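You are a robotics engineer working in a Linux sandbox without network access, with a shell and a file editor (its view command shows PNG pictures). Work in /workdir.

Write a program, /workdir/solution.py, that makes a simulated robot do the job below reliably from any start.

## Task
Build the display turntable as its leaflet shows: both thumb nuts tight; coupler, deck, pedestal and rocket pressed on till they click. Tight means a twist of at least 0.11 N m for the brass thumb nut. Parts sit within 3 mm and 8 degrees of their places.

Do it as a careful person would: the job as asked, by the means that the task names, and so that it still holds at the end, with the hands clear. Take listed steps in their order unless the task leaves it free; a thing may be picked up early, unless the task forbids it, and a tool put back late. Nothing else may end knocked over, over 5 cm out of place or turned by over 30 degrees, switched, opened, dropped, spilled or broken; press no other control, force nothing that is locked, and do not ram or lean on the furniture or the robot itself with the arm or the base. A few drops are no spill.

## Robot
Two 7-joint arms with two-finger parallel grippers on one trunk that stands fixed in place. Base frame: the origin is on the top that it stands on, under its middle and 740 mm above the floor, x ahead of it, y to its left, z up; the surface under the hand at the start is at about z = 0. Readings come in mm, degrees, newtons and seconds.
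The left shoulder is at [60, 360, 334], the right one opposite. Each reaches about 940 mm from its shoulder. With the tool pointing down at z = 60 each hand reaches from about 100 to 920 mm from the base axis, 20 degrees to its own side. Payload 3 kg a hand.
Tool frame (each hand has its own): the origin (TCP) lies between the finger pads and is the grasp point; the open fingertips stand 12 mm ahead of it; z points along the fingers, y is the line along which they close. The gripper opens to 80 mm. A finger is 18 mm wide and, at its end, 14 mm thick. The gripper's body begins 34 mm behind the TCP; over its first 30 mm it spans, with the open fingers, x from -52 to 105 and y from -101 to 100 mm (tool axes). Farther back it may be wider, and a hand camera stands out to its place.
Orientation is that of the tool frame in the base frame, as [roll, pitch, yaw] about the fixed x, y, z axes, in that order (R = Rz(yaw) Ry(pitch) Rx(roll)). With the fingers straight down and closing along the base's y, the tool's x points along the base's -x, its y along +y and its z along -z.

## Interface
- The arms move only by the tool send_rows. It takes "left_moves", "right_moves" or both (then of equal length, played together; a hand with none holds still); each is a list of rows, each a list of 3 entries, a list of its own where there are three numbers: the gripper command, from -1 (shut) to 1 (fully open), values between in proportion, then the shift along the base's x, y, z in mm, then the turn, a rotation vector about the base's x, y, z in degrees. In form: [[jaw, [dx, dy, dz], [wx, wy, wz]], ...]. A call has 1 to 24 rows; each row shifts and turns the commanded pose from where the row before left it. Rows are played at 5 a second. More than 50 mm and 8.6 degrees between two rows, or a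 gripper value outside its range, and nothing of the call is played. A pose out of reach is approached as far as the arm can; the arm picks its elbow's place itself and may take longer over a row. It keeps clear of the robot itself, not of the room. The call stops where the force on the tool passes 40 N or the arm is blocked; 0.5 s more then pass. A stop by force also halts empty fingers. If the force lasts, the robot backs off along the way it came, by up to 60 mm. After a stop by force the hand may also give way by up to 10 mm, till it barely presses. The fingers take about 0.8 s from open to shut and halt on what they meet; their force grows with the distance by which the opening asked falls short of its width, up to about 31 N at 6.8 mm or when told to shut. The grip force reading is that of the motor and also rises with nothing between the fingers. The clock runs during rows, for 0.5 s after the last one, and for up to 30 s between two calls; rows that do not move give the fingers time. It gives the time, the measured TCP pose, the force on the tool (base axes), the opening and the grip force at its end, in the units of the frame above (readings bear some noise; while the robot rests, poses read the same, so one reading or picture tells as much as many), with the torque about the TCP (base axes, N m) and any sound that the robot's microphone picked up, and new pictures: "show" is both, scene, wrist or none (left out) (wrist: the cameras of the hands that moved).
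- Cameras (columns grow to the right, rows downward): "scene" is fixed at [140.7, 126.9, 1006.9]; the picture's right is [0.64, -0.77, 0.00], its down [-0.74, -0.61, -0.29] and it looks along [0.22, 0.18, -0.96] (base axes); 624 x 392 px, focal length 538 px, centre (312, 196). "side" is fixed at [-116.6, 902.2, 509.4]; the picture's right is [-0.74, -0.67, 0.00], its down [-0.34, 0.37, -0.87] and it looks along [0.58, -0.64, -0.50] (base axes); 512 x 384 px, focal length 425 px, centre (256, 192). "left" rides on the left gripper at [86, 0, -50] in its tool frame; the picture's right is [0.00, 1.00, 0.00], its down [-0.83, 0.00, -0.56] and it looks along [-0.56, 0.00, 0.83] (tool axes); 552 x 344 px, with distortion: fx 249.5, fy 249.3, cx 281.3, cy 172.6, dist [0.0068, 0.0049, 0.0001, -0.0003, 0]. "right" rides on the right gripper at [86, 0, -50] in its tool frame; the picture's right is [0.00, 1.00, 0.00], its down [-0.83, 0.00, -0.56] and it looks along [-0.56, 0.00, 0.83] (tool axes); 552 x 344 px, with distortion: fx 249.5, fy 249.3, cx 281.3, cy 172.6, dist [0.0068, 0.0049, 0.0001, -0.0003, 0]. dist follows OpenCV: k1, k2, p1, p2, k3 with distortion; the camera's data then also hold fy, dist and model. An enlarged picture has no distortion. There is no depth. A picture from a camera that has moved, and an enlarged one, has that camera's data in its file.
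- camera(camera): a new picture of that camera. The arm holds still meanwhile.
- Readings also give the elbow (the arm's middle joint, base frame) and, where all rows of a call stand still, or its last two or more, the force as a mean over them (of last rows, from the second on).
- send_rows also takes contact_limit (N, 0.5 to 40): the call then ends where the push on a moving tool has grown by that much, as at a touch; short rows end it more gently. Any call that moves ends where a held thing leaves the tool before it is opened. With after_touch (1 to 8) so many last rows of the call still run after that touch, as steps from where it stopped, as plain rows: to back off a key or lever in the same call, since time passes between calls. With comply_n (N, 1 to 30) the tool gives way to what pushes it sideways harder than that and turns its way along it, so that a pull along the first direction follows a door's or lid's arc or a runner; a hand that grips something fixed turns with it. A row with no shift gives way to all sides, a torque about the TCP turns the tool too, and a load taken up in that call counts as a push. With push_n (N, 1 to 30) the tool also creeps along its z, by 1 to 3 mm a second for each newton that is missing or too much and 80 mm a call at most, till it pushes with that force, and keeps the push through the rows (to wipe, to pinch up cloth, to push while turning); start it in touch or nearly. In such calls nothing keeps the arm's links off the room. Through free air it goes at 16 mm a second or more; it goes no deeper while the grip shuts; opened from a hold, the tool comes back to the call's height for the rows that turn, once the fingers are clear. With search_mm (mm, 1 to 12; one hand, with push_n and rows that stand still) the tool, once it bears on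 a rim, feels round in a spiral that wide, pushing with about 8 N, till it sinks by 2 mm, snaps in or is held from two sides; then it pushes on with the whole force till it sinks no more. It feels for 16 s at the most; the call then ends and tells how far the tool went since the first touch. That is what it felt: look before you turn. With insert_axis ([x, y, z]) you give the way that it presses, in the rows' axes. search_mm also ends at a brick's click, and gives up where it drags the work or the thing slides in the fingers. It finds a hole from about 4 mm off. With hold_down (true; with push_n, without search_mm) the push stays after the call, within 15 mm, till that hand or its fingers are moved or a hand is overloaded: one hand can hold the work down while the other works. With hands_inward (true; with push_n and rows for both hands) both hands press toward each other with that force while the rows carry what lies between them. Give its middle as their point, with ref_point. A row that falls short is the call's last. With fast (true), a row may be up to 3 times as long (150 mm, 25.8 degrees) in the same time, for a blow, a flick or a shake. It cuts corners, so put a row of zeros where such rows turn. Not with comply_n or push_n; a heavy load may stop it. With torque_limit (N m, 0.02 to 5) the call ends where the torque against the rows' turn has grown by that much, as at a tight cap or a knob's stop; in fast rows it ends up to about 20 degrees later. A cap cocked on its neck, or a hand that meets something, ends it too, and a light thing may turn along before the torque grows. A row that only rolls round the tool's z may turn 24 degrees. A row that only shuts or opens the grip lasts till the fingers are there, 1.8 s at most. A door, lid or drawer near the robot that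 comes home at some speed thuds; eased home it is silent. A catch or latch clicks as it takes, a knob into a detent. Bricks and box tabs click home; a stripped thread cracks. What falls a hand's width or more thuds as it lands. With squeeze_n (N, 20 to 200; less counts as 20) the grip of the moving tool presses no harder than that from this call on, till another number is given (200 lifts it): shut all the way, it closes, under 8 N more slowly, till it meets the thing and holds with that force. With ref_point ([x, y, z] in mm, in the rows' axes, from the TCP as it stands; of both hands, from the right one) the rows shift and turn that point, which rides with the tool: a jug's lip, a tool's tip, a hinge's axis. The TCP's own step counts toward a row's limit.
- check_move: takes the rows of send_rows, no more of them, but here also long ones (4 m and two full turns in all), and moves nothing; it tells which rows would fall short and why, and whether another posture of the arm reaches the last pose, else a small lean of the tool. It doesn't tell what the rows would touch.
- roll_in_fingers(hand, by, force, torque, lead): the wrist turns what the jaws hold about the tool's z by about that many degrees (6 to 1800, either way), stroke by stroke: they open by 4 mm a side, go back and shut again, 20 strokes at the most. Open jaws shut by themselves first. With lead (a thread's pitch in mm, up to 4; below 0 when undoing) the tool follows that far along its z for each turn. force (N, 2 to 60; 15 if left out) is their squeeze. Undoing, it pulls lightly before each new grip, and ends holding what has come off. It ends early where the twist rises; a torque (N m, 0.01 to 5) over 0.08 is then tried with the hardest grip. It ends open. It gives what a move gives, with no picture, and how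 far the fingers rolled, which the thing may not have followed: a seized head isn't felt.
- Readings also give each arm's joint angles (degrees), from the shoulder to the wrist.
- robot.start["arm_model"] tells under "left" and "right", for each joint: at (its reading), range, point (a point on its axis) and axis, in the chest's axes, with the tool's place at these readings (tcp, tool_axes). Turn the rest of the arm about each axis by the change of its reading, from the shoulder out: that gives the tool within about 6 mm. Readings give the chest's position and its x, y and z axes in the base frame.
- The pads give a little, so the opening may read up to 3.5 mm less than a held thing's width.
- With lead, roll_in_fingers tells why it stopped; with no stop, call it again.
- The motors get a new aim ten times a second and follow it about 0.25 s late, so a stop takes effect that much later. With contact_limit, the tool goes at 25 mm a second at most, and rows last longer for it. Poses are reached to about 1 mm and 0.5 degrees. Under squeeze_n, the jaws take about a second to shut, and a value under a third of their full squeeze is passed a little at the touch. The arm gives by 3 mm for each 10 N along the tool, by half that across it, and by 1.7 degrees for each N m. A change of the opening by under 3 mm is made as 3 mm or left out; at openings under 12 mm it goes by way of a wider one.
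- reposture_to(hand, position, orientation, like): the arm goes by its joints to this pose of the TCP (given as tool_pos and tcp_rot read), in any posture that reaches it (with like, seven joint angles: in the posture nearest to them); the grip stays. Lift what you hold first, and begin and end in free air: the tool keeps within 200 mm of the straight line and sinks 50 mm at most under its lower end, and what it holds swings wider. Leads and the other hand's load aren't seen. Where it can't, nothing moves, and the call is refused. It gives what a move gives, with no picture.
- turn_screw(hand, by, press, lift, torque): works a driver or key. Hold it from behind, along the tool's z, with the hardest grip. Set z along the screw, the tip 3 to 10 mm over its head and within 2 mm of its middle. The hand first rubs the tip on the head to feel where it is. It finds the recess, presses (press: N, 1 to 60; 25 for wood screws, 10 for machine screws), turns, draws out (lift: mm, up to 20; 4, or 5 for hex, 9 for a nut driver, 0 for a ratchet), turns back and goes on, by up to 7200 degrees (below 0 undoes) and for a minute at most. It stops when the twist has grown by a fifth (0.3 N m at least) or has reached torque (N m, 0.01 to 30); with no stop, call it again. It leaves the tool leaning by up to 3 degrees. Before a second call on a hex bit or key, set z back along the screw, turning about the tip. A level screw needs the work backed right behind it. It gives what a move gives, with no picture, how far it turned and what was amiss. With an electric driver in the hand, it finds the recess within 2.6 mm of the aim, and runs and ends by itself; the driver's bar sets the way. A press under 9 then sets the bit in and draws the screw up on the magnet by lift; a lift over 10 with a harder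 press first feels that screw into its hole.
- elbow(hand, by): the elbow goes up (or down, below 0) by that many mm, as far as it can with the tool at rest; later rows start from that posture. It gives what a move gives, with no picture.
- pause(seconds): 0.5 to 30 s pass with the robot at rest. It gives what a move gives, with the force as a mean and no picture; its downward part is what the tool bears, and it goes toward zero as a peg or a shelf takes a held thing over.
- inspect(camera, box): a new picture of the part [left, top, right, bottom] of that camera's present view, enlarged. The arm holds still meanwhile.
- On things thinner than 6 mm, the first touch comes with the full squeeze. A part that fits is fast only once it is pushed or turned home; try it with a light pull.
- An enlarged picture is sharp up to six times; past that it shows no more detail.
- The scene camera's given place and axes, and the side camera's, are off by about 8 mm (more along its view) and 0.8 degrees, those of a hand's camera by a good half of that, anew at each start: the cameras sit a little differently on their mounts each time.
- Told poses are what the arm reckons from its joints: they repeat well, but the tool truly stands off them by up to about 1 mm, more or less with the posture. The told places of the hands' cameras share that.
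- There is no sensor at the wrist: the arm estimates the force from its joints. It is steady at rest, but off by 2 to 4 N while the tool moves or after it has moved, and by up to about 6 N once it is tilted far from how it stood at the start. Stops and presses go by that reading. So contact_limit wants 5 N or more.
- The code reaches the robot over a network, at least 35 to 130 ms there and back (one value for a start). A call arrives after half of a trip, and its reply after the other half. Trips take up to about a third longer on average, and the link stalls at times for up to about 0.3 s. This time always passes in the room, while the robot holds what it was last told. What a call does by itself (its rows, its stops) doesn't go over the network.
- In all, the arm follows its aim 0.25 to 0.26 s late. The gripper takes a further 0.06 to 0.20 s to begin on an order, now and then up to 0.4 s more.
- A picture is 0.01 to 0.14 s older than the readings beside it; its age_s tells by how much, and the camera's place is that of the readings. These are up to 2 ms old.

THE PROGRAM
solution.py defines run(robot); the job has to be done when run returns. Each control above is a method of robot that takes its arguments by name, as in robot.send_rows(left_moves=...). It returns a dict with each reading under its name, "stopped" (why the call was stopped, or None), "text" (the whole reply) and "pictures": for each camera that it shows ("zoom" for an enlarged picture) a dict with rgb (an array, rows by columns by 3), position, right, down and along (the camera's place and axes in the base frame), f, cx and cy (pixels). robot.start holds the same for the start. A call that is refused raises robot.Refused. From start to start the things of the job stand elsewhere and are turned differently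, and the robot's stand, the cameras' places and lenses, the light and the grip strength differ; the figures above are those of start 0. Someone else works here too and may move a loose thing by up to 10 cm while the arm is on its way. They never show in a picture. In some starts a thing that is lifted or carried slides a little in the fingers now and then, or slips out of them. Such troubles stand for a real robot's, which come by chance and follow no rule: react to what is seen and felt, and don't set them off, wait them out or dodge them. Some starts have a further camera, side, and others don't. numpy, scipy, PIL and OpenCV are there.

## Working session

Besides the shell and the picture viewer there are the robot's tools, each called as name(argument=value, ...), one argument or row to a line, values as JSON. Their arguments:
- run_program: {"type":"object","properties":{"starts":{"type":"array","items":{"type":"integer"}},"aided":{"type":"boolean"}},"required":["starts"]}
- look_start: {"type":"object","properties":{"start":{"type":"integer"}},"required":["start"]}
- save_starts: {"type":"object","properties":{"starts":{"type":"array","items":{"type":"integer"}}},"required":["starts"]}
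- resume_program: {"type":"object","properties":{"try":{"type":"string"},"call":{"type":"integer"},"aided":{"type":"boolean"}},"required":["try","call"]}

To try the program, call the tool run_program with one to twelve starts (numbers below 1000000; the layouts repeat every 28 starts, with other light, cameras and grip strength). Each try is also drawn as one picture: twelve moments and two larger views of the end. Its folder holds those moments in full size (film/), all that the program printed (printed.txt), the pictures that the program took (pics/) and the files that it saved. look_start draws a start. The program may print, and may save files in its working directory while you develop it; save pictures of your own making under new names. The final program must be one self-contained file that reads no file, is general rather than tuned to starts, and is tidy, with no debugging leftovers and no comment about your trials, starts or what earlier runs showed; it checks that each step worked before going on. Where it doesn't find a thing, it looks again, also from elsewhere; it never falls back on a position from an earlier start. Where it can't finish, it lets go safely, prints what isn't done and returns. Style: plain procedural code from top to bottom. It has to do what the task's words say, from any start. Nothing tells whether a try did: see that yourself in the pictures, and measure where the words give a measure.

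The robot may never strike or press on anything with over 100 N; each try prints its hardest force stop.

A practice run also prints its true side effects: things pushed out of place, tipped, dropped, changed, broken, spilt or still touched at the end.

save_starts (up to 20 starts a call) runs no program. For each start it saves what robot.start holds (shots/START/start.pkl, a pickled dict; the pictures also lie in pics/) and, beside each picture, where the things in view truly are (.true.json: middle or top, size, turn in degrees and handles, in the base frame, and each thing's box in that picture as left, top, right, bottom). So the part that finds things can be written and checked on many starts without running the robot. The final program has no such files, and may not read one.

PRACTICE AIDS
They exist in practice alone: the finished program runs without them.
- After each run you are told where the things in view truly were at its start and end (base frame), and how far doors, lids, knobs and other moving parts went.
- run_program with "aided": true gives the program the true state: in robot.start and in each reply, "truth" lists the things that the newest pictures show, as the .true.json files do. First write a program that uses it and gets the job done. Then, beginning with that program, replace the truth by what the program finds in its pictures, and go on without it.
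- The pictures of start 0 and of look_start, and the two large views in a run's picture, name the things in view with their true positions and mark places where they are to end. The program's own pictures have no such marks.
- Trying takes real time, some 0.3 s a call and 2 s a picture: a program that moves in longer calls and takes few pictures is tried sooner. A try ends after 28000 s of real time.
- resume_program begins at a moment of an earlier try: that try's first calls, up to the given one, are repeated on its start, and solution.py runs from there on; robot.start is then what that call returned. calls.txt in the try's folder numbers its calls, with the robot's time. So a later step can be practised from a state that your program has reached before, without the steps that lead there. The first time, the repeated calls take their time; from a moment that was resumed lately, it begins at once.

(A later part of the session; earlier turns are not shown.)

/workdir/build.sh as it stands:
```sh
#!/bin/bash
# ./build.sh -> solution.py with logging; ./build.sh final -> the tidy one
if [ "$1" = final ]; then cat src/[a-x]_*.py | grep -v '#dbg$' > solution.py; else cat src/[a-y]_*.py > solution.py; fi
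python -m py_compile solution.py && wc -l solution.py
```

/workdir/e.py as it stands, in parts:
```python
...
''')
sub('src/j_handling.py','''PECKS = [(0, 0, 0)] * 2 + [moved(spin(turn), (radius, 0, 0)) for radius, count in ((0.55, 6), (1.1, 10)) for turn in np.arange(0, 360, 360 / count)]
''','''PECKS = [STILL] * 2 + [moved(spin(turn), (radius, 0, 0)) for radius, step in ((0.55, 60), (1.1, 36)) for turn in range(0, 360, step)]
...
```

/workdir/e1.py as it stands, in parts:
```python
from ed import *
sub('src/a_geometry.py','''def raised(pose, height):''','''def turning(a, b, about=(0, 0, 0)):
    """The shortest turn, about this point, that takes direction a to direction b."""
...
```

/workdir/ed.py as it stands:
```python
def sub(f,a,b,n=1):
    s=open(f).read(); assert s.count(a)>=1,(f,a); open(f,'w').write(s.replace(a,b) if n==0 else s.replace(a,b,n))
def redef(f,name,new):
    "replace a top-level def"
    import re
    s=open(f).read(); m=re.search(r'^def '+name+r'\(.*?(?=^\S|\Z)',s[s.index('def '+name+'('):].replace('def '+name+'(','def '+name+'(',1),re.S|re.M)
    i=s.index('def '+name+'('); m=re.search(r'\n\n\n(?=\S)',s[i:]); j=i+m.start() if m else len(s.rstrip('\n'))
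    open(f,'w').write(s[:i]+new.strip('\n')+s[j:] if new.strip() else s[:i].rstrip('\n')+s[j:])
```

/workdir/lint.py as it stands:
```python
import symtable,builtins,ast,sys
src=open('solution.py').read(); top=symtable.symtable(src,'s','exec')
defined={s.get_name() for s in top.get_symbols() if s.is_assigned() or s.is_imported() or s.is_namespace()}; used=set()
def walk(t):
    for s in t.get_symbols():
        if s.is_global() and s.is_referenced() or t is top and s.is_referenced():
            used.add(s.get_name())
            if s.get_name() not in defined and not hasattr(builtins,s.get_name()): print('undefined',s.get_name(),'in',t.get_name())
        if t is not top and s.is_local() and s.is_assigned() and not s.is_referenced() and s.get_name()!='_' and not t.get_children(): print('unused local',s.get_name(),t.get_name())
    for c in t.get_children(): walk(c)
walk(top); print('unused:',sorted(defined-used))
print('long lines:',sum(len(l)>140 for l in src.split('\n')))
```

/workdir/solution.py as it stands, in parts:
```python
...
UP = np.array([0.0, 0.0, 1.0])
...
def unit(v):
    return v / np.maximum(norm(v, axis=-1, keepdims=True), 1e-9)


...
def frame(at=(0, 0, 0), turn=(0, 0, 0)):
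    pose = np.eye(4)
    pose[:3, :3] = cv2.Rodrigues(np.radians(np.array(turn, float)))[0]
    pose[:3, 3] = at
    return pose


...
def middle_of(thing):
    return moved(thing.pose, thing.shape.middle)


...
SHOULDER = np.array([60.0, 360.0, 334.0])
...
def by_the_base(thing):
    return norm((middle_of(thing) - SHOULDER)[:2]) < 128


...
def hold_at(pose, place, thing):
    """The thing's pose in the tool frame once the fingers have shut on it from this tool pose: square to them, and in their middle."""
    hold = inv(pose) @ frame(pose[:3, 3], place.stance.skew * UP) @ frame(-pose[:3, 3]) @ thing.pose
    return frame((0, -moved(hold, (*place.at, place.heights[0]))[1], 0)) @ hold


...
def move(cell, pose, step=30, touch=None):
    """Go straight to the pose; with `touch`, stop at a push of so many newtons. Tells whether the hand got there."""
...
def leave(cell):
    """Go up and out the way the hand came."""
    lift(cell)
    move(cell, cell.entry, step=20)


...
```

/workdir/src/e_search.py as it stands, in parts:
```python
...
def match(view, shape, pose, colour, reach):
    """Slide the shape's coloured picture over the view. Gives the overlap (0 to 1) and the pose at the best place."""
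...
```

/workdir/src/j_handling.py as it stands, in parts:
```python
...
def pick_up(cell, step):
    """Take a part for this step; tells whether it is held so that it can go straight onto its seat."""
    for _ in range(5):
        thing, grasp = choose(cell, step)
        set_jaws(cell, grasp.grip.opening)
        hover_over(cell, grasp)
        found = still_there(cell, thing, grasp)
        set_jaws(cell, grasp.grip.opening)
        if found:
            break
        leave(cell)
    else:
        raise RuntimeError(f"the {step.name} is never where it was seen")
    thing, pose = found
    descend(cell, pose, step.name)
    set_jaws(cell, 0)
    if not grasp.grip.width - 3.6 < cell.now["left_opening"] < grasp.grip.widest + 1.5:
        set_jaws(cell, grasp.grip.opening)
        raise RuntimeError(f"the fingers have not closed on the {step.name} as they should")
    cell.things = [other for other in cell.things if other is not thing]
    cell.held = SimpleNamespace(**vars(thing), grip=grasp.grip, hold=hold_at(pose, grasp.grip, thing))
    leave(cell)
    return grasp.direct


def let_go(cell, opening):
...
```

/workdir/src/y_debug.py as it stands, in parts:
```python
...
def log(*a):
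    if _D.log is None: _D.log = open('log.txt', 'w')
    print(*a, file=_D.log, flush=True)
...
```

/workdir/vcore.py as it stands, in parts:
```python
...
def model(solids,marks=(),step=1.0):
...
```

```bash
cd /workdir; cp -r src src_bak11; grep -n -i -E 'force on the tool pass|passed|blocked|40 N' runs/051_start386/log.txt | cut -c1-420; for s in 386 442 498 526; do echo == $s; grep -A16 -E '^close .* post \[1[56]' runs/051_start$s/log.txt | grep -v 'off aim' | cut -c1-330 | head -11; done
```

```text
1111:  #925 t1423.8 r1698 send3 [338.2, 152.0, 85.6] [180.0, 0.2, 26.7] F[1.5, -0.1, 1.0] w51.3 g0.1 stops so far: 1, the hardest at 40 N; stopped in row 2 (left hand): the force on the tool passed its limit at 40 N (the readings are from after the stop); the commanded pose is now the measured one
1113:  #926 t1425.1 r1700 send4 [337.9, 152.2, 156.9] [-180.0, 0.2, 26.8] F[0.8, 1.2, 0.8] w51.3 g0.0 stops so far: 1, the hardest at 40 N
1115:  #927 t1426.3 r1701 send1 [337.9, 152.2, 156.7] [-179.9, 0.2, 26.8] F[0.7, 1.2, 0.8] w79.9 g0.0 stops so far: 1, the hardest at 40 N
1119:  #931 t1429.7 r1704 send2 [338.2, 152.2, 177.0] [-179.9, 0.2, 26.8] F[1.3, 0.4, 0.4] w79.9 g0.1 stops so far: 1, the hardest at 40 N
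1122:  #932 t1434.5 r1710 send1 [338.2, 152.1, 176.7] [-179.9, 0.2, 26.8] F[1.1, 0.6, 0.5] w33.7 g0.1 stops so far: 1, the hardest at 40 N
1123:  #933 t1437.3 r1712 repo0 [427.1, -14.3, 174.6] [-179.9, -5.2, 99.4] F[1.0, -0.2, 0.3] w33.7 g0.1 dq 4 dp [-0.24 -0.2  -0.4 ] q[ 42.  11.   5. 129.  -5.  44. -30.] like[ 45.  11.   1. 129.  -4.  44. -31.] stops so far: 1, the hardest at 40 N
1124:  #934 t1438.4 r1713 send3 [427.6, -14.2, 87.5] [-179.9, -5.1, 99.3] F[0.8, -0.7, 0.9] w33.7 g0.0 stops so far: 1, the hardest at 40 N
1126:  #935 t1439.8 r1713 send1 [427.5, -14.0, 87.9] [-179.9, -5.1, 99.3] F[1.1, -0.5, 1.0] w79.9 g0.0 stops so far: 1, the hardest at 40 N
1128:  #939 t1442.9 r1716 send1 [427.5, -14.0, 87.9] [-179.9, -5.1, 99.3] F[1.1, -0.6, 1.0] w34.4 g0.0 stops so far: 1, the hardest at 40 N
1129:  #940 t1444.9 r1718 send7{'contact_limit': 12} [428.9, -12.2, 57.8] [-179.9, -5.1, 98.8] F[1.5, 0.2, 0.8] w34.4 g0.1 stops so far: 1, the hardest at 40 N
1131:  #941 t1447.2 r1719 send9{'contact_limit': 9} [429.1, -12.5, 18.4] [-179.9, -5.1, 98.8] F[2.1, 0.8, 1.2] w34.4 g0.0 stops so far: 1, the hardest at 40 N
1133:  #942 t1448.2 r1720 send1 [428.7, -12.0, 18.2] [-179.9, -5.1, 98.8] F[2.0, 1.0, 1.2] w23.6 g31.9 stops so far: 1, the hardest at 40 N
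1134:  #943 t1449.3 r1721 send3 [428.3, -12.0, 34.1] [-179.9, -5.1, 98.8] F[2.0, 0.0, 0.4] w23.6 g32.6 stops so far: 1, the hardest at 40 N
1136:  #944 t1450.5 r1722 send3 [428.5, -11.3, 87.8] [-179.9, -5.2, 98.8] F[1.1, 0.0, -0.4] w23.6 g32.1 stops so far: 1, the hardest at 40 N
1138:  #945 t1452.0 r1724 send5 [428.0, -13.9, 175.1] [-179.9, -5.1, 99.3] F[0.7, -0.4, 0.0] w23.6 g31.9 stops so far: 1, the hardest at 40 N
1142:  #948 t1464.8 r1744 repo0 [355.2, -42.8, 175.2] [-179.9, -5.0, -36.1] F[0.7, 1.0, 0.1] w23.6 g32.1 dq 7 dp [ 0.15 -0.51  0.2 ] q[  46.    5.    8.  141.   -4.   30. -158.] like[  53.    5.    0.  141.   -3.   30. -159.] stops so far: 1, the hardest at 40 N
1143:  #949 t1466.0 r1745 send3 [354.8, -42.1, 88.6] [180.0, -5.1, -36.0] F[1.1, 0.8, 1.0] w23.6 g31.8 stops so far: 1, the hardest at 40 N
1145:  #952 t1470.4 r1750 send13{'contact_limit': 9} [355.1, -42.2, 25.7] [180.0, -5.0, -36.0] F[1.9, 0.8, 0.8] w23.6 g31.8 stops so far: 1, the hardest at 40 N
1147:  #953 t1473.5 r1752 send11{'contact_limit': 6} [355.4, -42.6, 18.1] [180.0, -5.0, -36.0] F[1.0, 0.7, 1.1] w23.6 g32.2 stops so far: 1, the hardest at 40 N; stopped in row 11 (left hand): the force on the tool changed by as much as was asked; the commanded pose now lies on the row's line, as far along as the tool got
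1149:  #954 t1474.6 r1753 send1 [355.0, -42.1, 18.0] [180.0, -5.0, -36.0] F[0.9, 0.8, 0.7] w31.5 g0.0 stops so far: 1, the hardest at 40 N
1150:  #955 t1475.8 r1754 send3 [355.2, -42.0, 34.0] [180.0, -5.0, -36.0] F[0.7, 0.1, -0.2] w31.5 g0.0 stops so far: 1, the hardest at 40 N
1152:  #956 t1476.9 r1755 send3 [354.6, -42.2, 88.7] [-179.9, -5.0, -36.1] F[0.7, 1.4, 0.1] w31.5 g0.1 stops so far: 1, the hardest at 40 N
1154:  #957 t1478.2 r1755 send1 [354.7, -42.2, 88.5] [180.0, -5.0, -36.0] F[0.6, 1.3, 0.2] w79.9 g0.0 stops so far: 1, the hardest at 40 N
1155:  #960 t1481.2 r1758 send5 [354.5, -41.3, 175.9] [-179.9, -5.1, -36.0] F[0.7, 1.1, -0.1] w79.9 g0.1 stops so far: 1, the hardest at 40 N
1158:  #961 t1483.5 r1760 send1 [354.5, -41.4, 175.4] [-179.9, -5.0, -36.0] F[0.6, 1.1, -0.1] w34.0 g0.1 stops so far: 1, the hardest at 40 N
1159:  #962 t1488.2 r1762 repo0 [356.7, -43.4, 175.0] [180.0, -45.2, 143.8] F[2.7, 0.3, 0.6] w34.0 g0.1 dq 1 dp [ 0.39 -0.16  0.  ] q[52. 30. -2. 99. 10. 95. 10.] like[ 52.  30.  -3. 100.  11.  95.   9.] stops so far: 1, the hardest at 40 N
1160:  #963 t1489.3 r1763 send3 [356.5, -43.4, 86.6] [-179.9, -45.2, 143.7] F[3.9, -0.7, 0.7] w34.0 g0.0 stops so far: 1, the hardest at 40 N
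1162:  #964 t1490.5 r1764 send1 [356.2, -43.2, 86.9] [-179.9, -45.2, 143.7] F[4.4, 0.4, 0.5] w79.6 g0.0 stops so far: 1, the hardest at 40 N
1164:  #968 t1493.7 r1767 send1 [356.2, -43.2, 86.9] [-179.9, -45.2, 143.7] F[4.4, 0.4, 0.6] w34.2 g0.1 stops so far: 1, the hardest at 40 N
1165:  #969 t1495.6 r1768 send7{'contact_limit': 12} [354.9, -42.5, 57.3] [-179.7, -44.8, 144.1] F[3.2, -1.7, 0.1] w34.2 g0.1 stops so far: 1, the hardest at 40 N
1167:  #970 t1498.0 r1769 send9{'contact_limit': 9} [355.3, -42.5, 17.2] [-179.7, -44.8, 144.1] F[4.4, -0.3, 0.5] w34.2 g0.1 stops so far: 1, the hardest at 40 N
1169:  #971 t1498.9 r1770 send1 [355.3, -42.5, 17.3] [-179.7, -44.9, 144.1] F[4.4, -0.5, 0.8] w23.8 g32.3 stops so far: 1, the hardest at 40 N
1170:  #972 t1500.0 r1771 send3 [354.9, -42.1, 32.9] [-179.7, -44.8, 144.1] F[3.4, -1.6, 0.1] w23.8 g31.8 stops so far: 1, the hardest at 40 N
1172:  #973 t1501.2 r1772 send3 [354.7, -42.3, 87.1] [-179.8, -44.8, 144.1] F[3.6, -0.7, -1.1] w23.8 g31.7 stops so far: 1, the hardest at 40 N
1174:  #974 t1502.8 r1774 send5 [356.3, -42.8, 175.0] [-180.0, -45.1, 143.8] F[3.7, -1.0, -0.8] w23.8 g31.8 stops so far: 1, the hardest at 40 N
1177:  #975 t1508.3 r1779 repo0 [341.4, 152.0, 239.3] [179.9, 57.8, -7.8] F[3.3, 0.3, -0.8] w23.8 g32.2 dq 3 dp [ 0.15  0.12 -0.15] q[  28.    9.   -2.  126.   16.  101. -167.] like[  25.    9.    2.  126.   16.  101. -166.] stops so far: 1, the hardest at 40 N
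1178:  #976 t1509.0 r1780 send1 [341.5, 151.5, 219.5] [179.9, 57.7, -7.7] F[4.3, -0.4, -1.0] w23.8 g32.2 stops so far: 1, the hardest at 40 N
1180:  #977 t1510.5 r1781 send1{'contact_limit': 12} [341.0, 152.0, 194.8] [179.9, 57.7, -7.8] F[4.5, 0.4, 0.5] w23.8 g32.0 stops so far: 1, the hardest at 40 N
1184:  #981 t1513.0 r1785 send1 [339.9, 151.9, 182.9] [180.0, 55.1, -3.1] F[3.9, -0.1, -1.0] w23.8 g32.6 stops so far: 1, the hardest at 40 N
1186:  #982 t1514.3 r1786 send4{'contact_limit': 9} [339.8, 152.2, 167.3] [180.0, 55.1, -3.1] F[3.6, -0.3, -0.6] w23.8 g31.9 stops so far: 1, the hardest at 40 N
1191:  #987 t1517.0 r1791 send1 [340.4, 151.3, 163.6] [-179.9, 55.8, -3.1] F[4.2, 0.2, -0.8] w23.8 g31.8 stops so far: 1, the hardest at 40 N
1193:  #988 t1520.8 r1799 send16{'contact_limit': 7} [340.3, 151.4, 151.9] [-179.9, 55.9, -3.1] F[3.5, -0.4, 1.9] w23.8 g32.0 stops so far: 1, the hardest at 40 N; stopped in row 16 (left hand): the force on the tool changed by as much as was asked; the commanded pose now lies on the row's line, as far along as the tool got
1196:  #989 t1522.1 r1803 send4{'push_n': 8} [340.4, 151.3, 151.7] [-179.9, 56.1, -3.1] F[2.9, 0.1, 7.5] w23.8 g31.9 stops so far: 1, the hardest at 40 N
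1198:  #990 t1523.5 r1807 send4{'push_n': 14} [340.8, 151.2, 151.6] [-179.8, 56.2, -3.1] F[1.7, 0.7, 12.3] w23.8 g31.9 stops so far: 1, the hardest at 40 N
1200:  #991 t1524.8 r1811 send4{'push_n': 22} [340.9, 151.5, 150.5] [-179.8, 56.2, -3.1] F[-0.1, 2.3, 20.5] w23.8 g31.9 heard: snap; stops so far: 1, the hardest at 40 N
1202:  #992 t1526.2 r1814 send1 [340.8, 151.6, 150.5] [-179.9, 56.2, -3.2] F[3.6, -0.4, 0.9] w31.9 g0.0 stops so far: 1, the hardest at 40 N
1203:  #993 t1527.3 r1814 send3 [340.6, 151.8, 160.8] [-179.9, 56.1, -3.2] F[3.4, 0.0, -0.5] w31.9 g0.1 stops so far: 1, the hardest at 40 N
1205:  #994 t1528.5 r1815 send3 [340.0, 151.4, 219.5] [-179.9, 56.1, -3.1] F[4.0, -0.1, -0.9] w31.9 g0.1 stops so far: 1, the hardest at 40 N
1207:  #995 t1529.6 r1816 send1 [340.2, 151.4, 219.7] [-179.9, 56.1, -2.6] F[3.7, -0.2, -1.0] w79.9 g0.0 stops so far: 1, the hardest at 40 N
1210:  #999 t1533.5 r1821 send2 [341.0, 151.1, 239.7] [-179.7, 57.3, -7.0] F[3.4, -1.3, -0.6] w79.9 g0.0 stops so far: 1, the hardest at 40 N
1212:  #1000 t1538.7 r1824 repo0 [410.8, 180.2, 382.9] [-180.0, -34.1, 179.8] F[2.3, 0.5, 0.1] w79.9 g0.1 dq 4 dp [-0.26 -0.57  0.1 ] q[ 18.  -8.   2. 119.  12. 102.  19.] like[ 15.  -8.   6. 119.  12. 102.  19.] stops so far: 1, the hardest at 40 N
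== 386
close 0.76 post [159.11 313.3   20.51] lean 0 yaw -2 sure 0.58 T?
  #624 t1037.8 r1263 send1 [172.9, 309.5, 97.5] [-179.9, -60.1, 155.8] F[4.2, -0.4, 0.3] w30.4 g0.0 
  #625 t1039.8 r1264 send7{'contact_limit': 12} [170.6, 308.1, 67.6] [-179.9, -60.1, 155.8] F[4.0, -0.2, -0.5] w30.4 g0.0 
  #626 t1042.2 r1266 send9{'contact_limit': 9} [170.7, 308.2, 28.0] [-179.8, -60.1, 155.7] F[4.9, -1.4, 0.0] w30.4 g0.1 
  #627 t1043.3 r1266 send1 [170.6, 308.3, 28.0] [-179.8, -60.1, 155.7] F[5.0, -1.6, -0.4] w13.3 g32.1 
  #628 t1044.5 r1268 send3 [170.4, 308.2, 39.6] [-179.8, -59.2, 155.7] F[6.8, -0.9, -23.7] w13.7 g32.0 
  #629 t1045.7 r1269 send3 [170.4, 307.9, 103.2] [180.0, -60.1, 155.9] F[7.3, -1.6, -1.3] w13.3 g32.1 
  #630 t1047.0 r1271 send4 [172.5, 309.7, 174.4] [180.0, -60.1, 155.9] F[4.0, -0.1, -1.1] w13.3 g32.0 
hold post [  3.62  -0.24  -3.59  -0.23 -11.58   0.59] 0.78
set down [ 143.32 -152.84   33.07  -24.86 -116.96  -14.64] [67. 34. -1. 99. 37. 98. 29.] True
  #633 t1052.4 r1278 repo0 [143.4, -153.3, 174.7] [179.8, -61.2, 156.1] F[3.9, -0.9, 0.0] w13.3 g31.6 dq 3 dp [ 0.08 -0.46 -0.3 ] q[65. 34.  2. 99. 36. 97. 30.] like[67. 34. -1. 99. 37. 98. 29.] 
== 442
close 0.76 post [158.65 313.83  20.51] lean 0 yaw -1 sure 0.60 T?
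  #642 t1060.0 r1305 send1 [171.6, 309.2, 97.5] [179.8, -60.0, 156.9] F[-1.3, -0.7, 2.3] w30.4 g0.1 
  #643 t1061.9 r1306 send7{'contact_limit': 12} [170.0, 309.1, 67.3] [179.8, -60.1, 156.9] F[-0.2, -0.9, 2.8] w30.4 g0.0 
  #644 t1064.1 r1307 send8{'contact_limit': 9} [169.9, 309.1, 27.4] [179.8, -60.1, 156.9] F[-0.4, 0.3, 3.4] w30.4 g0.1 
  #645 t1065.2 r1308 send1 [169.9, 309.1, 27.4] [179.8, -60.1, 156.9] F[-0.3, 0.3, 3.4] w13.3 g30.8 
  #646 t1066.4 r1309 send3 [170.2, 309.2, 38.9] [179.9, -59.2, 156.8] F[1.9, -0.1, -20.5] w13.6 g31.5 
  #647 t1067.5 r1311 send3 [170.5, 308.3, 102.6] [179.8, -60.0, 157.0] F[5.7, -2.5, -1.6] w13.3 g31.2 
  #648 t1068.9 r1313 send4 [170.8, 310.4, 174.7] [179.8, -60.1, 157.0] F[0.5, 0.3, 2.5] w13.3 g30.2 
hold post [  3.14  -0.17  -2.33  -0.24 -12.01  -0.03] 0.79
set down [ 144.91 -151.92   31.87   -0.   -119.     -0.  ] [ 58.  25.   6. 116.  50.  81.  36.] True
  #651 t1073.2 r1318 repo0 [144.9, -152.3, 174.5] [179.9, -61.3, -179.9] F[0.6, 0.3, 2.0] w13.3 g31.7 dq 2 dp [-0.01 -0.38 -0.5 ] q[ 56.  26.   8. 116.  50.  81.  36.] like[ 58.  25.   6. 116.  50.  81.  36.] 
== 498
close 0.74 post [159.62 313.31  20.51] lean 0 yaw -182 sure 0.58 T?
  #607 t974.5 r1157 send1 [171.8, 307.7, 97.6] [-179.9, -60.2, 156.5] F[-1.1, -0.8, -1.0] w30.4 g0.0 
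  #608 t976.5 r1158 send7{'contact_limit': 12} [171.7, 308.1, 67.5] [-179.9, -60.3, 156.5] F[-1.3, -0.6, -1.9] w30.4 g0.0 
  #609 t978.9 r1160 send9{'contact_limit': 9} [171.8, 308.0, 27.8] [-179.9, -60.2, 156.5] F[-0.2, -1.2, -1.4] w30.4 g0.0 
  #610 t980.0 r1160 send1 [171.8, 308.0, 27.9] [-179.9, -60.2, 156.5] F[0.0, -1.2, -1.3] w13.4 g37.4 
  #611 t981.2 r1162 send3 [170.9, 308.3, 43.5] [-179.9, -60.3, 156.5] F[-0.9, -0.3, -1.0] w13.4 g37.8 
  #612 t982.3 r1163 send3 [171.2, 307.7, 97.6] [-179.9, -60.3, 156.5] F[-1.2, -2.8, -3.4] w13.4 g38.2 
  #613 t983.6 r1164 send4 [172.1, 307.8, 175.6] [-179.9, -60.3, 156.5] F[-1.4, -0.2, -1.9] w13.4 g38.0 
hold post [ 1.9  -0.1  -0.55 -0.5  -1.72  0.32] 0.76
set down [ 337.83  -11.48   28.86 -136.94  -44.49  -75.91] [ 75.  14.  -4. 133. -58.  72. -34.] True
  #616 t987.3 r1169 repo0 [337.9, -12.0, 175.0] [180.0, -57.8, 36.0] F[-2.6, 1.0, 0.5] w13.4 g38.0 dq 2 dp [ 0.07 -0.52 -0.  ] q[ 72.  14.  -1. 133. -58.  72. -34.] like[ 75.  14.  -4. 133. -58.  72. -34.] 
== 526
close 0.81 post [158.96 313.84  20.51] lean 0 yaw -2 sure 0.65 T?
  #623 t1035.5 r1313 send1 [170.6, 307.5, 97.2] [179.8, -60.1, 156.5] F[-2.8, 0.1, -1.1] w30.5 g0.0 
  #624 t1037.5 r1314 send7{'contact_limit': 12} [170.1, 308.2, 67.6] [179.8, -60.2, 156.5] F[-2.8, -0.7, -0.8] w30.5 g0.0 
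  #625 t1039.8 r1315 send9{'contact_limit': 9} [170.3, 308.3, 27.5] [179.8, -60.1, 156.5] F[-1.3, -0.9, 0.1] w30.5 g0.0 
  #626 t1041.0 r1316 send1 [170.3, 308.3, 27.4] [179.8, -60.1, 156.5] F[-1.4, -1.0, 0.3] w13.4 g35.0 
  #627 t1042.2 r1317 send3 [169.9, 308.7, 39.4] [180.0, -59.2, 156.3] F[-0.9, -1.0, -23.3] w13.4 g35.4 
  #628 t1043.4 r1319 send3 [169.8, 308.5, 103.0] [179.8, -60.2, 156.5] F[-0.5, -2.7, 0.4] w13.4 g35.2 
  #629 t1044.7 r1320 send4 [171.3, 307.6, 174.7] [179.9, -59.8, 157.0] F[-1.7, -0.1, -0.1] w13.4 g35.0 
hold post [  3.68  -0.06  -3.02  -0.08 -11.61   0.43] 0.7
set down [ 513.92 -114.63   32.48 -116.18  -67.08  -68.43] [ 63.  50.  -4.  74. -47.  94. -47.] True
  #632 t1050.7 r1329 repo0 [513.8, -114.8, 175.5] [179.9, -60.9, 60.0] F[1.8, 0.7, -1.2] w13.4 g35.0 dq 1 dp [-0.12 -0.17  0.5 ] q[ 62.  50.  -3.  74. -48.  95. -46.] like[ 63.  50.  -4.  74. -47.  94. -47.] 
```

```bash
cd /workdir; sed -n '1085,1121p' runs/051_start386/log.txt | grep -v 'off aim' | cut -c1-200; grep -n '"pedestal"' -A6 src/b_shapes.py | head -20; grep -l 'passed its limit' runs/04[6-9]_*/log.txt runs/05*/log.txt
```

```text
  #907 t1404.1 r1658 repo0 [338.3, 152.5, 176.3] [-179.9, -0.1, 26.4] F[1.3, 0.3, 0.1] w43.4 g32.0 dq 0 dp [-0.13  0.42 -0.47] q[  41.  -18.   -5.  165.   -3.   33. -114.] like[  41.  -18.   -5.  165.
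  #908 t1404.9 r1659 send1 [338.0, 151.6, 157.1] [180.0, -0.2, 26.4] F[1.3, 1.2, 0.7] w43.4 g32.2 
hold pedestal [-0.24 -0.04 -0.96  0.05 -0.44 -0.  ] 0.69
track [338.39 151.96  -0.71   0.    -0.   -93.32] 0.79 T? 
  #912 t1407.2 r1663 send2 [338.6, 152.1, 124.8] [-179.9, 0.3, 26.8] F[0.5, 0.8, 0.3] w43.4 g32.0 
  #913 t1408.6 r1665 send4{'contact_limit': 9} [338.8, 152.2, 109.3] [-179.9, 0.4, 26.8] F[0.3, -0.5, -0.4] w43.4 g31.8 
hold pedestal [ 0.01  0.   -0.04  0.01 -0.03 -0.  ] 0.65
track [338.17 151.89  -0.84   0.    -0.   -93.37] 0.85 T? 
sharpen [ 0.05 -0.04  0.  ] 0.38
  #918 t1410.9 r1669 send1 [339.0, 152.1, 104.5] [-180.0, 0.4, 26.8] F[0.8, 0.5, -0.4] w43.4 g31.9 
  #919 t1415.7 r1677 send20{'contact_limit': 7} [338.8, 151.7, 89.3] [-179.9, 0.4, 26.8] F[0.1, 0.5, 1.4] w43.4 g32.0 stopped in row 20 (left hand): the force on the tool changed by as much as was ask
gap 1.6 of 15 peck 0
  #920 t1417.0 r1681 send4{'push_n': 8} [338.9, 151.7, 89.2] [-180.0, 0.3, 26.8] F[-2.2, 1.7, 6.9] w43.4 g31.9 
gap at 8 1.5 
  #921 t1418.4 r1685 send4{'push_n': 14} [338.9, 151.7, 89.1] [-180.0, 0.3, 26.8] F[-3.4, 2.7, 13.0] w43.4 g31.9 
gap at 14 1.4 
  #922 t1419.7 r1689 send4{'push_n': 22} [338.9, 151.7, 88.9] [-180.0, 0.3, 26.8] F[-5.8, 4.3, 21.4] w43.4 g32.4 
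gap at 22 1.2 
  #923 t1421.0 r1693 send4{'push_n': 30} [338.4, 151.8, 88.0] [180.0, 0.2, 26.7] F[-8.4, 6.0, 31.4] w43.4 g32.1 heard: snap
gap at 30 0.3  snap
  #924 t1422.8 r1697 send1 [338.1, 152.1, 88.0] [180.0, 0.2, 26.7] F[0.4, 0.3, 0.4] w51.3 g0.0 
  #925 t1423.8 r1698 send3 [338.2, 152.0, 85.6] [180.0, 0.2, 26.7] F[1.5, -0.1, 1.0] w51.3 g0.1 stops so far: 1, the hardest at 40 N; stopped in row 2 (left hand): the force on the tool passed its lim
  #926 t1425.1 r1700 send4 [337.9, 152.2, 156.9] [-180.0, 0.2, 26.8] F[0.8, 1.2, 0.8] w51.3 g0.0 stops so far: 1, the hardest at 40 N
  #927 t1426.3 r1701 send1 [337.9, 152.2, 156.7] [-179.9, 0.2, 26.8] F[0.7, 1.2, 0.8] w79.9 g0.0 stops so far: 1, the hardest at 40 N
track [338.33 152.28  -0.84   0.    -0.   -93.33] 0.84 T? 
seen pedestal [-0.03 -0.07  0.17  0.   -0.    0.  ] 0.84 T?
===== rocket False 1428.1
  #931 t1429.7 r1704 send2 [338.2, 152.2, 177.0] [-179.9, 0.2, 26.8] F[1.3, 0.4, 0.4] w79.9 g0.1 stops so far: 1, the hardest at 40 N
plan (50, False, array([ 427.34,  -14.1 ,   18.08, -113.87, -134.35,   -4.97]), array([ 45.,  11.,   1., 129.,  -4.,  44., -31.])) rocket [427.76 -16.64  15.2 ] lean 102 yaw -261 sure 0.67 
117:    "pedestal": make_shape(
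118-        [("black", lathe([(21.9, 0), (21.9, 21), (14, 26.5)])), ("black", lathe([(14, 26.5), (14, 30)])),
119-         ("brass", lathe([(4, 30), (4, 40), (3, 41)]))], [(ring(15.3, 0), -UP)]),
120-    "rocket": make_shape(
121-        [("steel", lathe([(9.5, 0), (9.5, 11.6)])), ("white", lathe([(9.5, 11.6), (12.05, 22), (12.55, 40), (12.03, 58)])),
122-         ("red", lathe([(12.03, 58), (7.86, 74.8), (1.4, 86.6)]))] + fourfold("red", FIN), [(ring(4.33, 0), -UP)]),
123-    "rack": make_shape([("black", box((-60.5, 60.5), (-13.5, 13.5), (0, 7.8)))]
runs/046_start334/log.txt
runs/047_start346/log.txt
runs/051_start386/log.txt
```

```bash
cd /workdir; for r in 046_start334 047_start346; do n=$(grep -n 'passed its limit' runs/$r/log.txt | head -1 | cut -d: -f1); echo == $r; grep '=====' <(head -$n runs/$r/log.txt) | tail -1; sed -n "$((n-7)),$((n+3))p" runs/$r/log.txt | grep -v 'off aim' | cut -c1-170; done; python - <<'E'
import re,glob
# lifts after a release that end with a large force or short of the aim
for f in sorted(glob.glob('runs/04[6-9]_*/log.txt')+glob.glob('runs/05*/log.txt')):
    step='';prev=''
    for l in open(f):
        if l.startswith('====='): step=l.split()[1]
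        m=re.match(r"  #(\d+) \S+ \S+ send\d+ (\[.*?\]) (\[.*?\]) F\[(.*?)\] w(\S+)",l)
        if m:
            F=[float(v) for v in m[4].split(',')]
            if max(map(abs,F))>13: print(f[5:17],step,m[1],m[2],F,m[5])
E
```

```text
== 046_start334
===== spacer False 5.5
hold spacer [-0.04  0.    0.03  0.06  0.05 -0.  ] 0.98
track [289.3  120.28  -0.81  -0.    -0.   -89.64] 0.95 T? 
sharpen [-0.09  0.21 -0.  ] 0.93
  #58 t87.4 r254 send1 [320.6, 106.7, 78.5] [-179.8, -0.2, 135.4] F[-0.2, -1.2, -0.2] w11.3 g43.9 
  #59 t92.7 r260 send24{'contact_limit': 7} [320.7, 106.9, 54.2] [-179.9, -0.2, 135.5] F[1.0, -1.1, -2.2] w11.3 g42.7 
  #60 t95.3 r264 send11{'contact_limit': 7} [320.8, 107.1, 46.1] [-179.9, -0.2, 135.5] F[0.7, -0.7, -0.8] w11.3 g42.6 stops so far: 1, the hardest at 40 N; stopped in row
gap -0.0 of 30 peck 0
  #61 t96.2 r265 send1 [320.8, 107.2, 46.0] [-179.9, -0.2, 135.5] F[0.9, -0.2, -0.2] w19.5 g0.2 stops so far: 1, the hardest at 40 N
== 047_start346
===== nut True 828.1
  #522 t853.4 r1275 send12 [371.4, 156.3, 64.1] [-180.0, 0.2, 36.6] F[0.3, -1.0, -0.8] w24.0 g0.1 
  #523 t856.8 r1282 send12 [370.5, 156.3, 63.6] [-179.9, 0.1, 36.3] F[0.2, -0.6, -0.1] w24.0 g0.0 
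  #524 t860.2 r1288 send12 [371.3, 156.4, 63.2] [179.9, 0.2, 36.6] F[1.1, 0.7, -0.2] w24.0 g0.1 
  #525 t863.7 r1295 send12 [370.9, 156.5, 63.9] [179.8, -0.1, 36.5] F[0.7, -0.5, -0.3] w24.0 g0.1 
  #526 t867.3 r1302 send12 [370.8, 156.0, 63.7] [-179.9, 0.1, 36.3] F[0.1, -0.6, -1.0] w24.0 g0.1 
  #527 t870.8 r1306 send12 [371.4, 156.4, 64.0] [-179.9, 0.1, 36.5] F[0.3, 0.0, 0.1] w24.0 g0.0 
  #528 t874.3 r1312 send12 [371.3, 156.4, 63.5] [179.9, 0.2, 36.4] F[0.2, -1.3, 0.0] w24.0 g0.0 
  #529 t875.5 r1314 send12 [370.9, 156.9, 63.5] [-180.0, 0.2, 35.9] F[-0.3, 0.4, 1.1] w16.8 g39.4 stops so far: 1, the hardest at 40 N; stopped in row 2 (left hand): the 
TROUBLE the hand was stopped while it spun the nut
===== nut True 875.5
  #530 t877.0 r1317 send1 [370.8, 156.9, 63.4] [-180.0, 0.2, 35.9] F[0.5, -0.8, 0.6] w23.8 g0.1 stops so far: 1, the hardest at 40 N
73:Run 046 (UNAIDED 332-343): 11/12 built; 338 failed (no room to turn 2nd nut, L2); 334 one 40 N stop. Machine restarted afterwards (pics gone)
83:- 05:57 run 051: L22 x4 all built (386: one 40 N force stop)
050_start442 post 667 [170.4, 308.6, 39.9] [1.7, -1.8, -18.2] 13.6
050_start470 post 665 [170.9, 308.6, 39.8] [1.8, -2.6, -18.0] 13.4
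051_start386 post 628 [170.4, 308.2, 39.6] [6.8, -0.9, -23.7] 13.7
051_start442 post 646 [170.2, 309.2, 38.9] [1.9, -0.1, -20.5] 13.6
051_start526 post 627 [169.9, 308.7, 39.4] [-0.9, -1.0, -23.3] 13.4
```

```bash
cd /workdir; python - <<'E'
from ed import *
sub('src/j_handling.py','''hold=hold_at(pose, grasp.grip, thing))
    leave(cell)
''','''hold=hold_at(pose, grasp.grip, thing))
    if by_the_base(thing):  # draw it away from the base as it rises
        move(cell, frame(6 * (unit((middle_of(thing) - SHOULDER) * (1 - UP)) + UP)) @ cell.aim, step=3)
    leave(cell)
''')
E
./build.sh final; python lint.py | tail -2; grep -n -E 'log\(|log_|shot\(|dump|dbg|open\(|pickle|truth|start [0-9]|trial|earlier run' solution.py; sed -n 1,32p solution.py; grep -n '#' solution.py | grep -v '# -----' | cut -c1-190; cp solution.py final_a.py.txt
```

```text
1997 solution.py
unused: ['falls_of', 'run']
long lines: 0
402:    tints = np.log(samples / samples[:, [1]])
421:    logs = np.log((view.image + 6) / (WOOD + 6))
1396:    steps, brightness, score = np.arange(-14, 14.1, 0.5), np.log(view.image.mean(2) + 6), 0
"""Build the display turntable: spacers, motor, thumb nuts, roller posts, coupler, deck, pedestal, rocket.

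Every part has a small solid model. The hand cameras find the parts by matching these models to the
pictures, and each move is checked against them before it is made. Lengths are in mm and angles in
degrees; a pose is a 4 x 4 matrix in the base frame.
"""
from itertools import chain, product
from types import SimpleNamespace

import cv2
import numpy as np
from numpy.linalg import inv, norm
from scipy.spatial import ConvexHull, cKDTree
from scipy.spatial.transform import Rotation

UP = np.array([0.0, 0.0, 1.0])


def changed(record, **fields):
    return SimpleNamespace(**{**vars(record), **fields})


# ---------------------------------------------------------------- poses

def unit(v):
    return v / np.maximum(norm(v, axis=-1, keepdims=True), 1e-9)


def cross(a, b):
    """As numpy's, but much quicker for small arrays."""
    return a.take((1, 2, 0), -1) * b.take((2, 0, 1), -1) - a.take((2, 0, 1), -1) * b.take((1, 2, 0), -1)

362:FREE_TURN = 2136  # so far a nut spins down its thread before it can touch the motor's ear
383:# Each colour as (log red/green, log blue/green, log brightness), less that of the wooden top: mean and spread.
431:    for name in ("blue", "brass"):  # a long patch of these colours is a lead of another kit
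691:    lowest_axis = {"deck": 0.5, "spacer": -0.05}.get(thing.name, -2)  # a deck falls flat; a spacer is the same either way up
714:# What the arm keeps clear of: its own base, the trunk and the base of the right arm, as (x, y, z, radius).
927:# How the open fingers stand round a grip: their gap, how far they stay short of it, how far aside and how far askew.
928:# All but the first are for tight places; as they shut, the fingers shove the part to the middle and turn it square.
935:SHOVES = (37, 20, 42)  # so far the plinth may be pushed to make room
936:NEAREST_WALL = 680  # the arm keeps within this till it has seen the leaflet, which leans against the wall
1004:        # The pads' grooves would twist a round part that leans only a little from them.
1049:    rest = np.degrees(np.arccos(ends[..., 2].min(1).clip(-1, 1)))  # at worst, if it is held a few degrees otherwise
1324:# Where the camera stands to look over the whole top; each search goes on to the next list.
1537:        if colour in ("black", "teal"):  # where the light falls on these, they look like steel
1574:    rolls = KINDS[part.name].symmetry and not part.grip.closing  # it may have turned round its own axis, and that shows
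1629:MOST_FAILURES = 8  # in one step
1630:TROUBLES = (RuntimeError, ValueError, cv2.error)  # the last two come of a picture with nothing to match in it
1631:# Where to try, in turn, when a part comes down on the rim of its seat.
1735:    if by_the_base(thing):  # draw it away from the base as it rises
1781:        if slant_of(part.hold) > 50:  # from higher up, the camera would look past the plinth
```

```bash
cd /workdir; python - <<'E'
from ed import *
sub('src/a_geometry.py','''Every part has a small solid model. The hand cameras find the parts by matching these models to the
pictures, and each move is checked against them before it is made. Lengths are in mm and angles in
degrees; a pose is a 4 x 4 matrix in the base frame.''','''The left hand does the work. Every part has a small solid model: the parts are found by matching these
models to the pictures of the hand's camera, and each move is checked against them before it is made.
Lengths are in mm and angles in degrees; a pose is a 4 x 4 matrix in the base frame.''')
E
./build.sh final; cp solution.py final_a.py.txt; md5sum solution.py
```

```text
1997 solution.py
c26f3ecad2c8c2c25cbf0e22f196855a  solution.py
```

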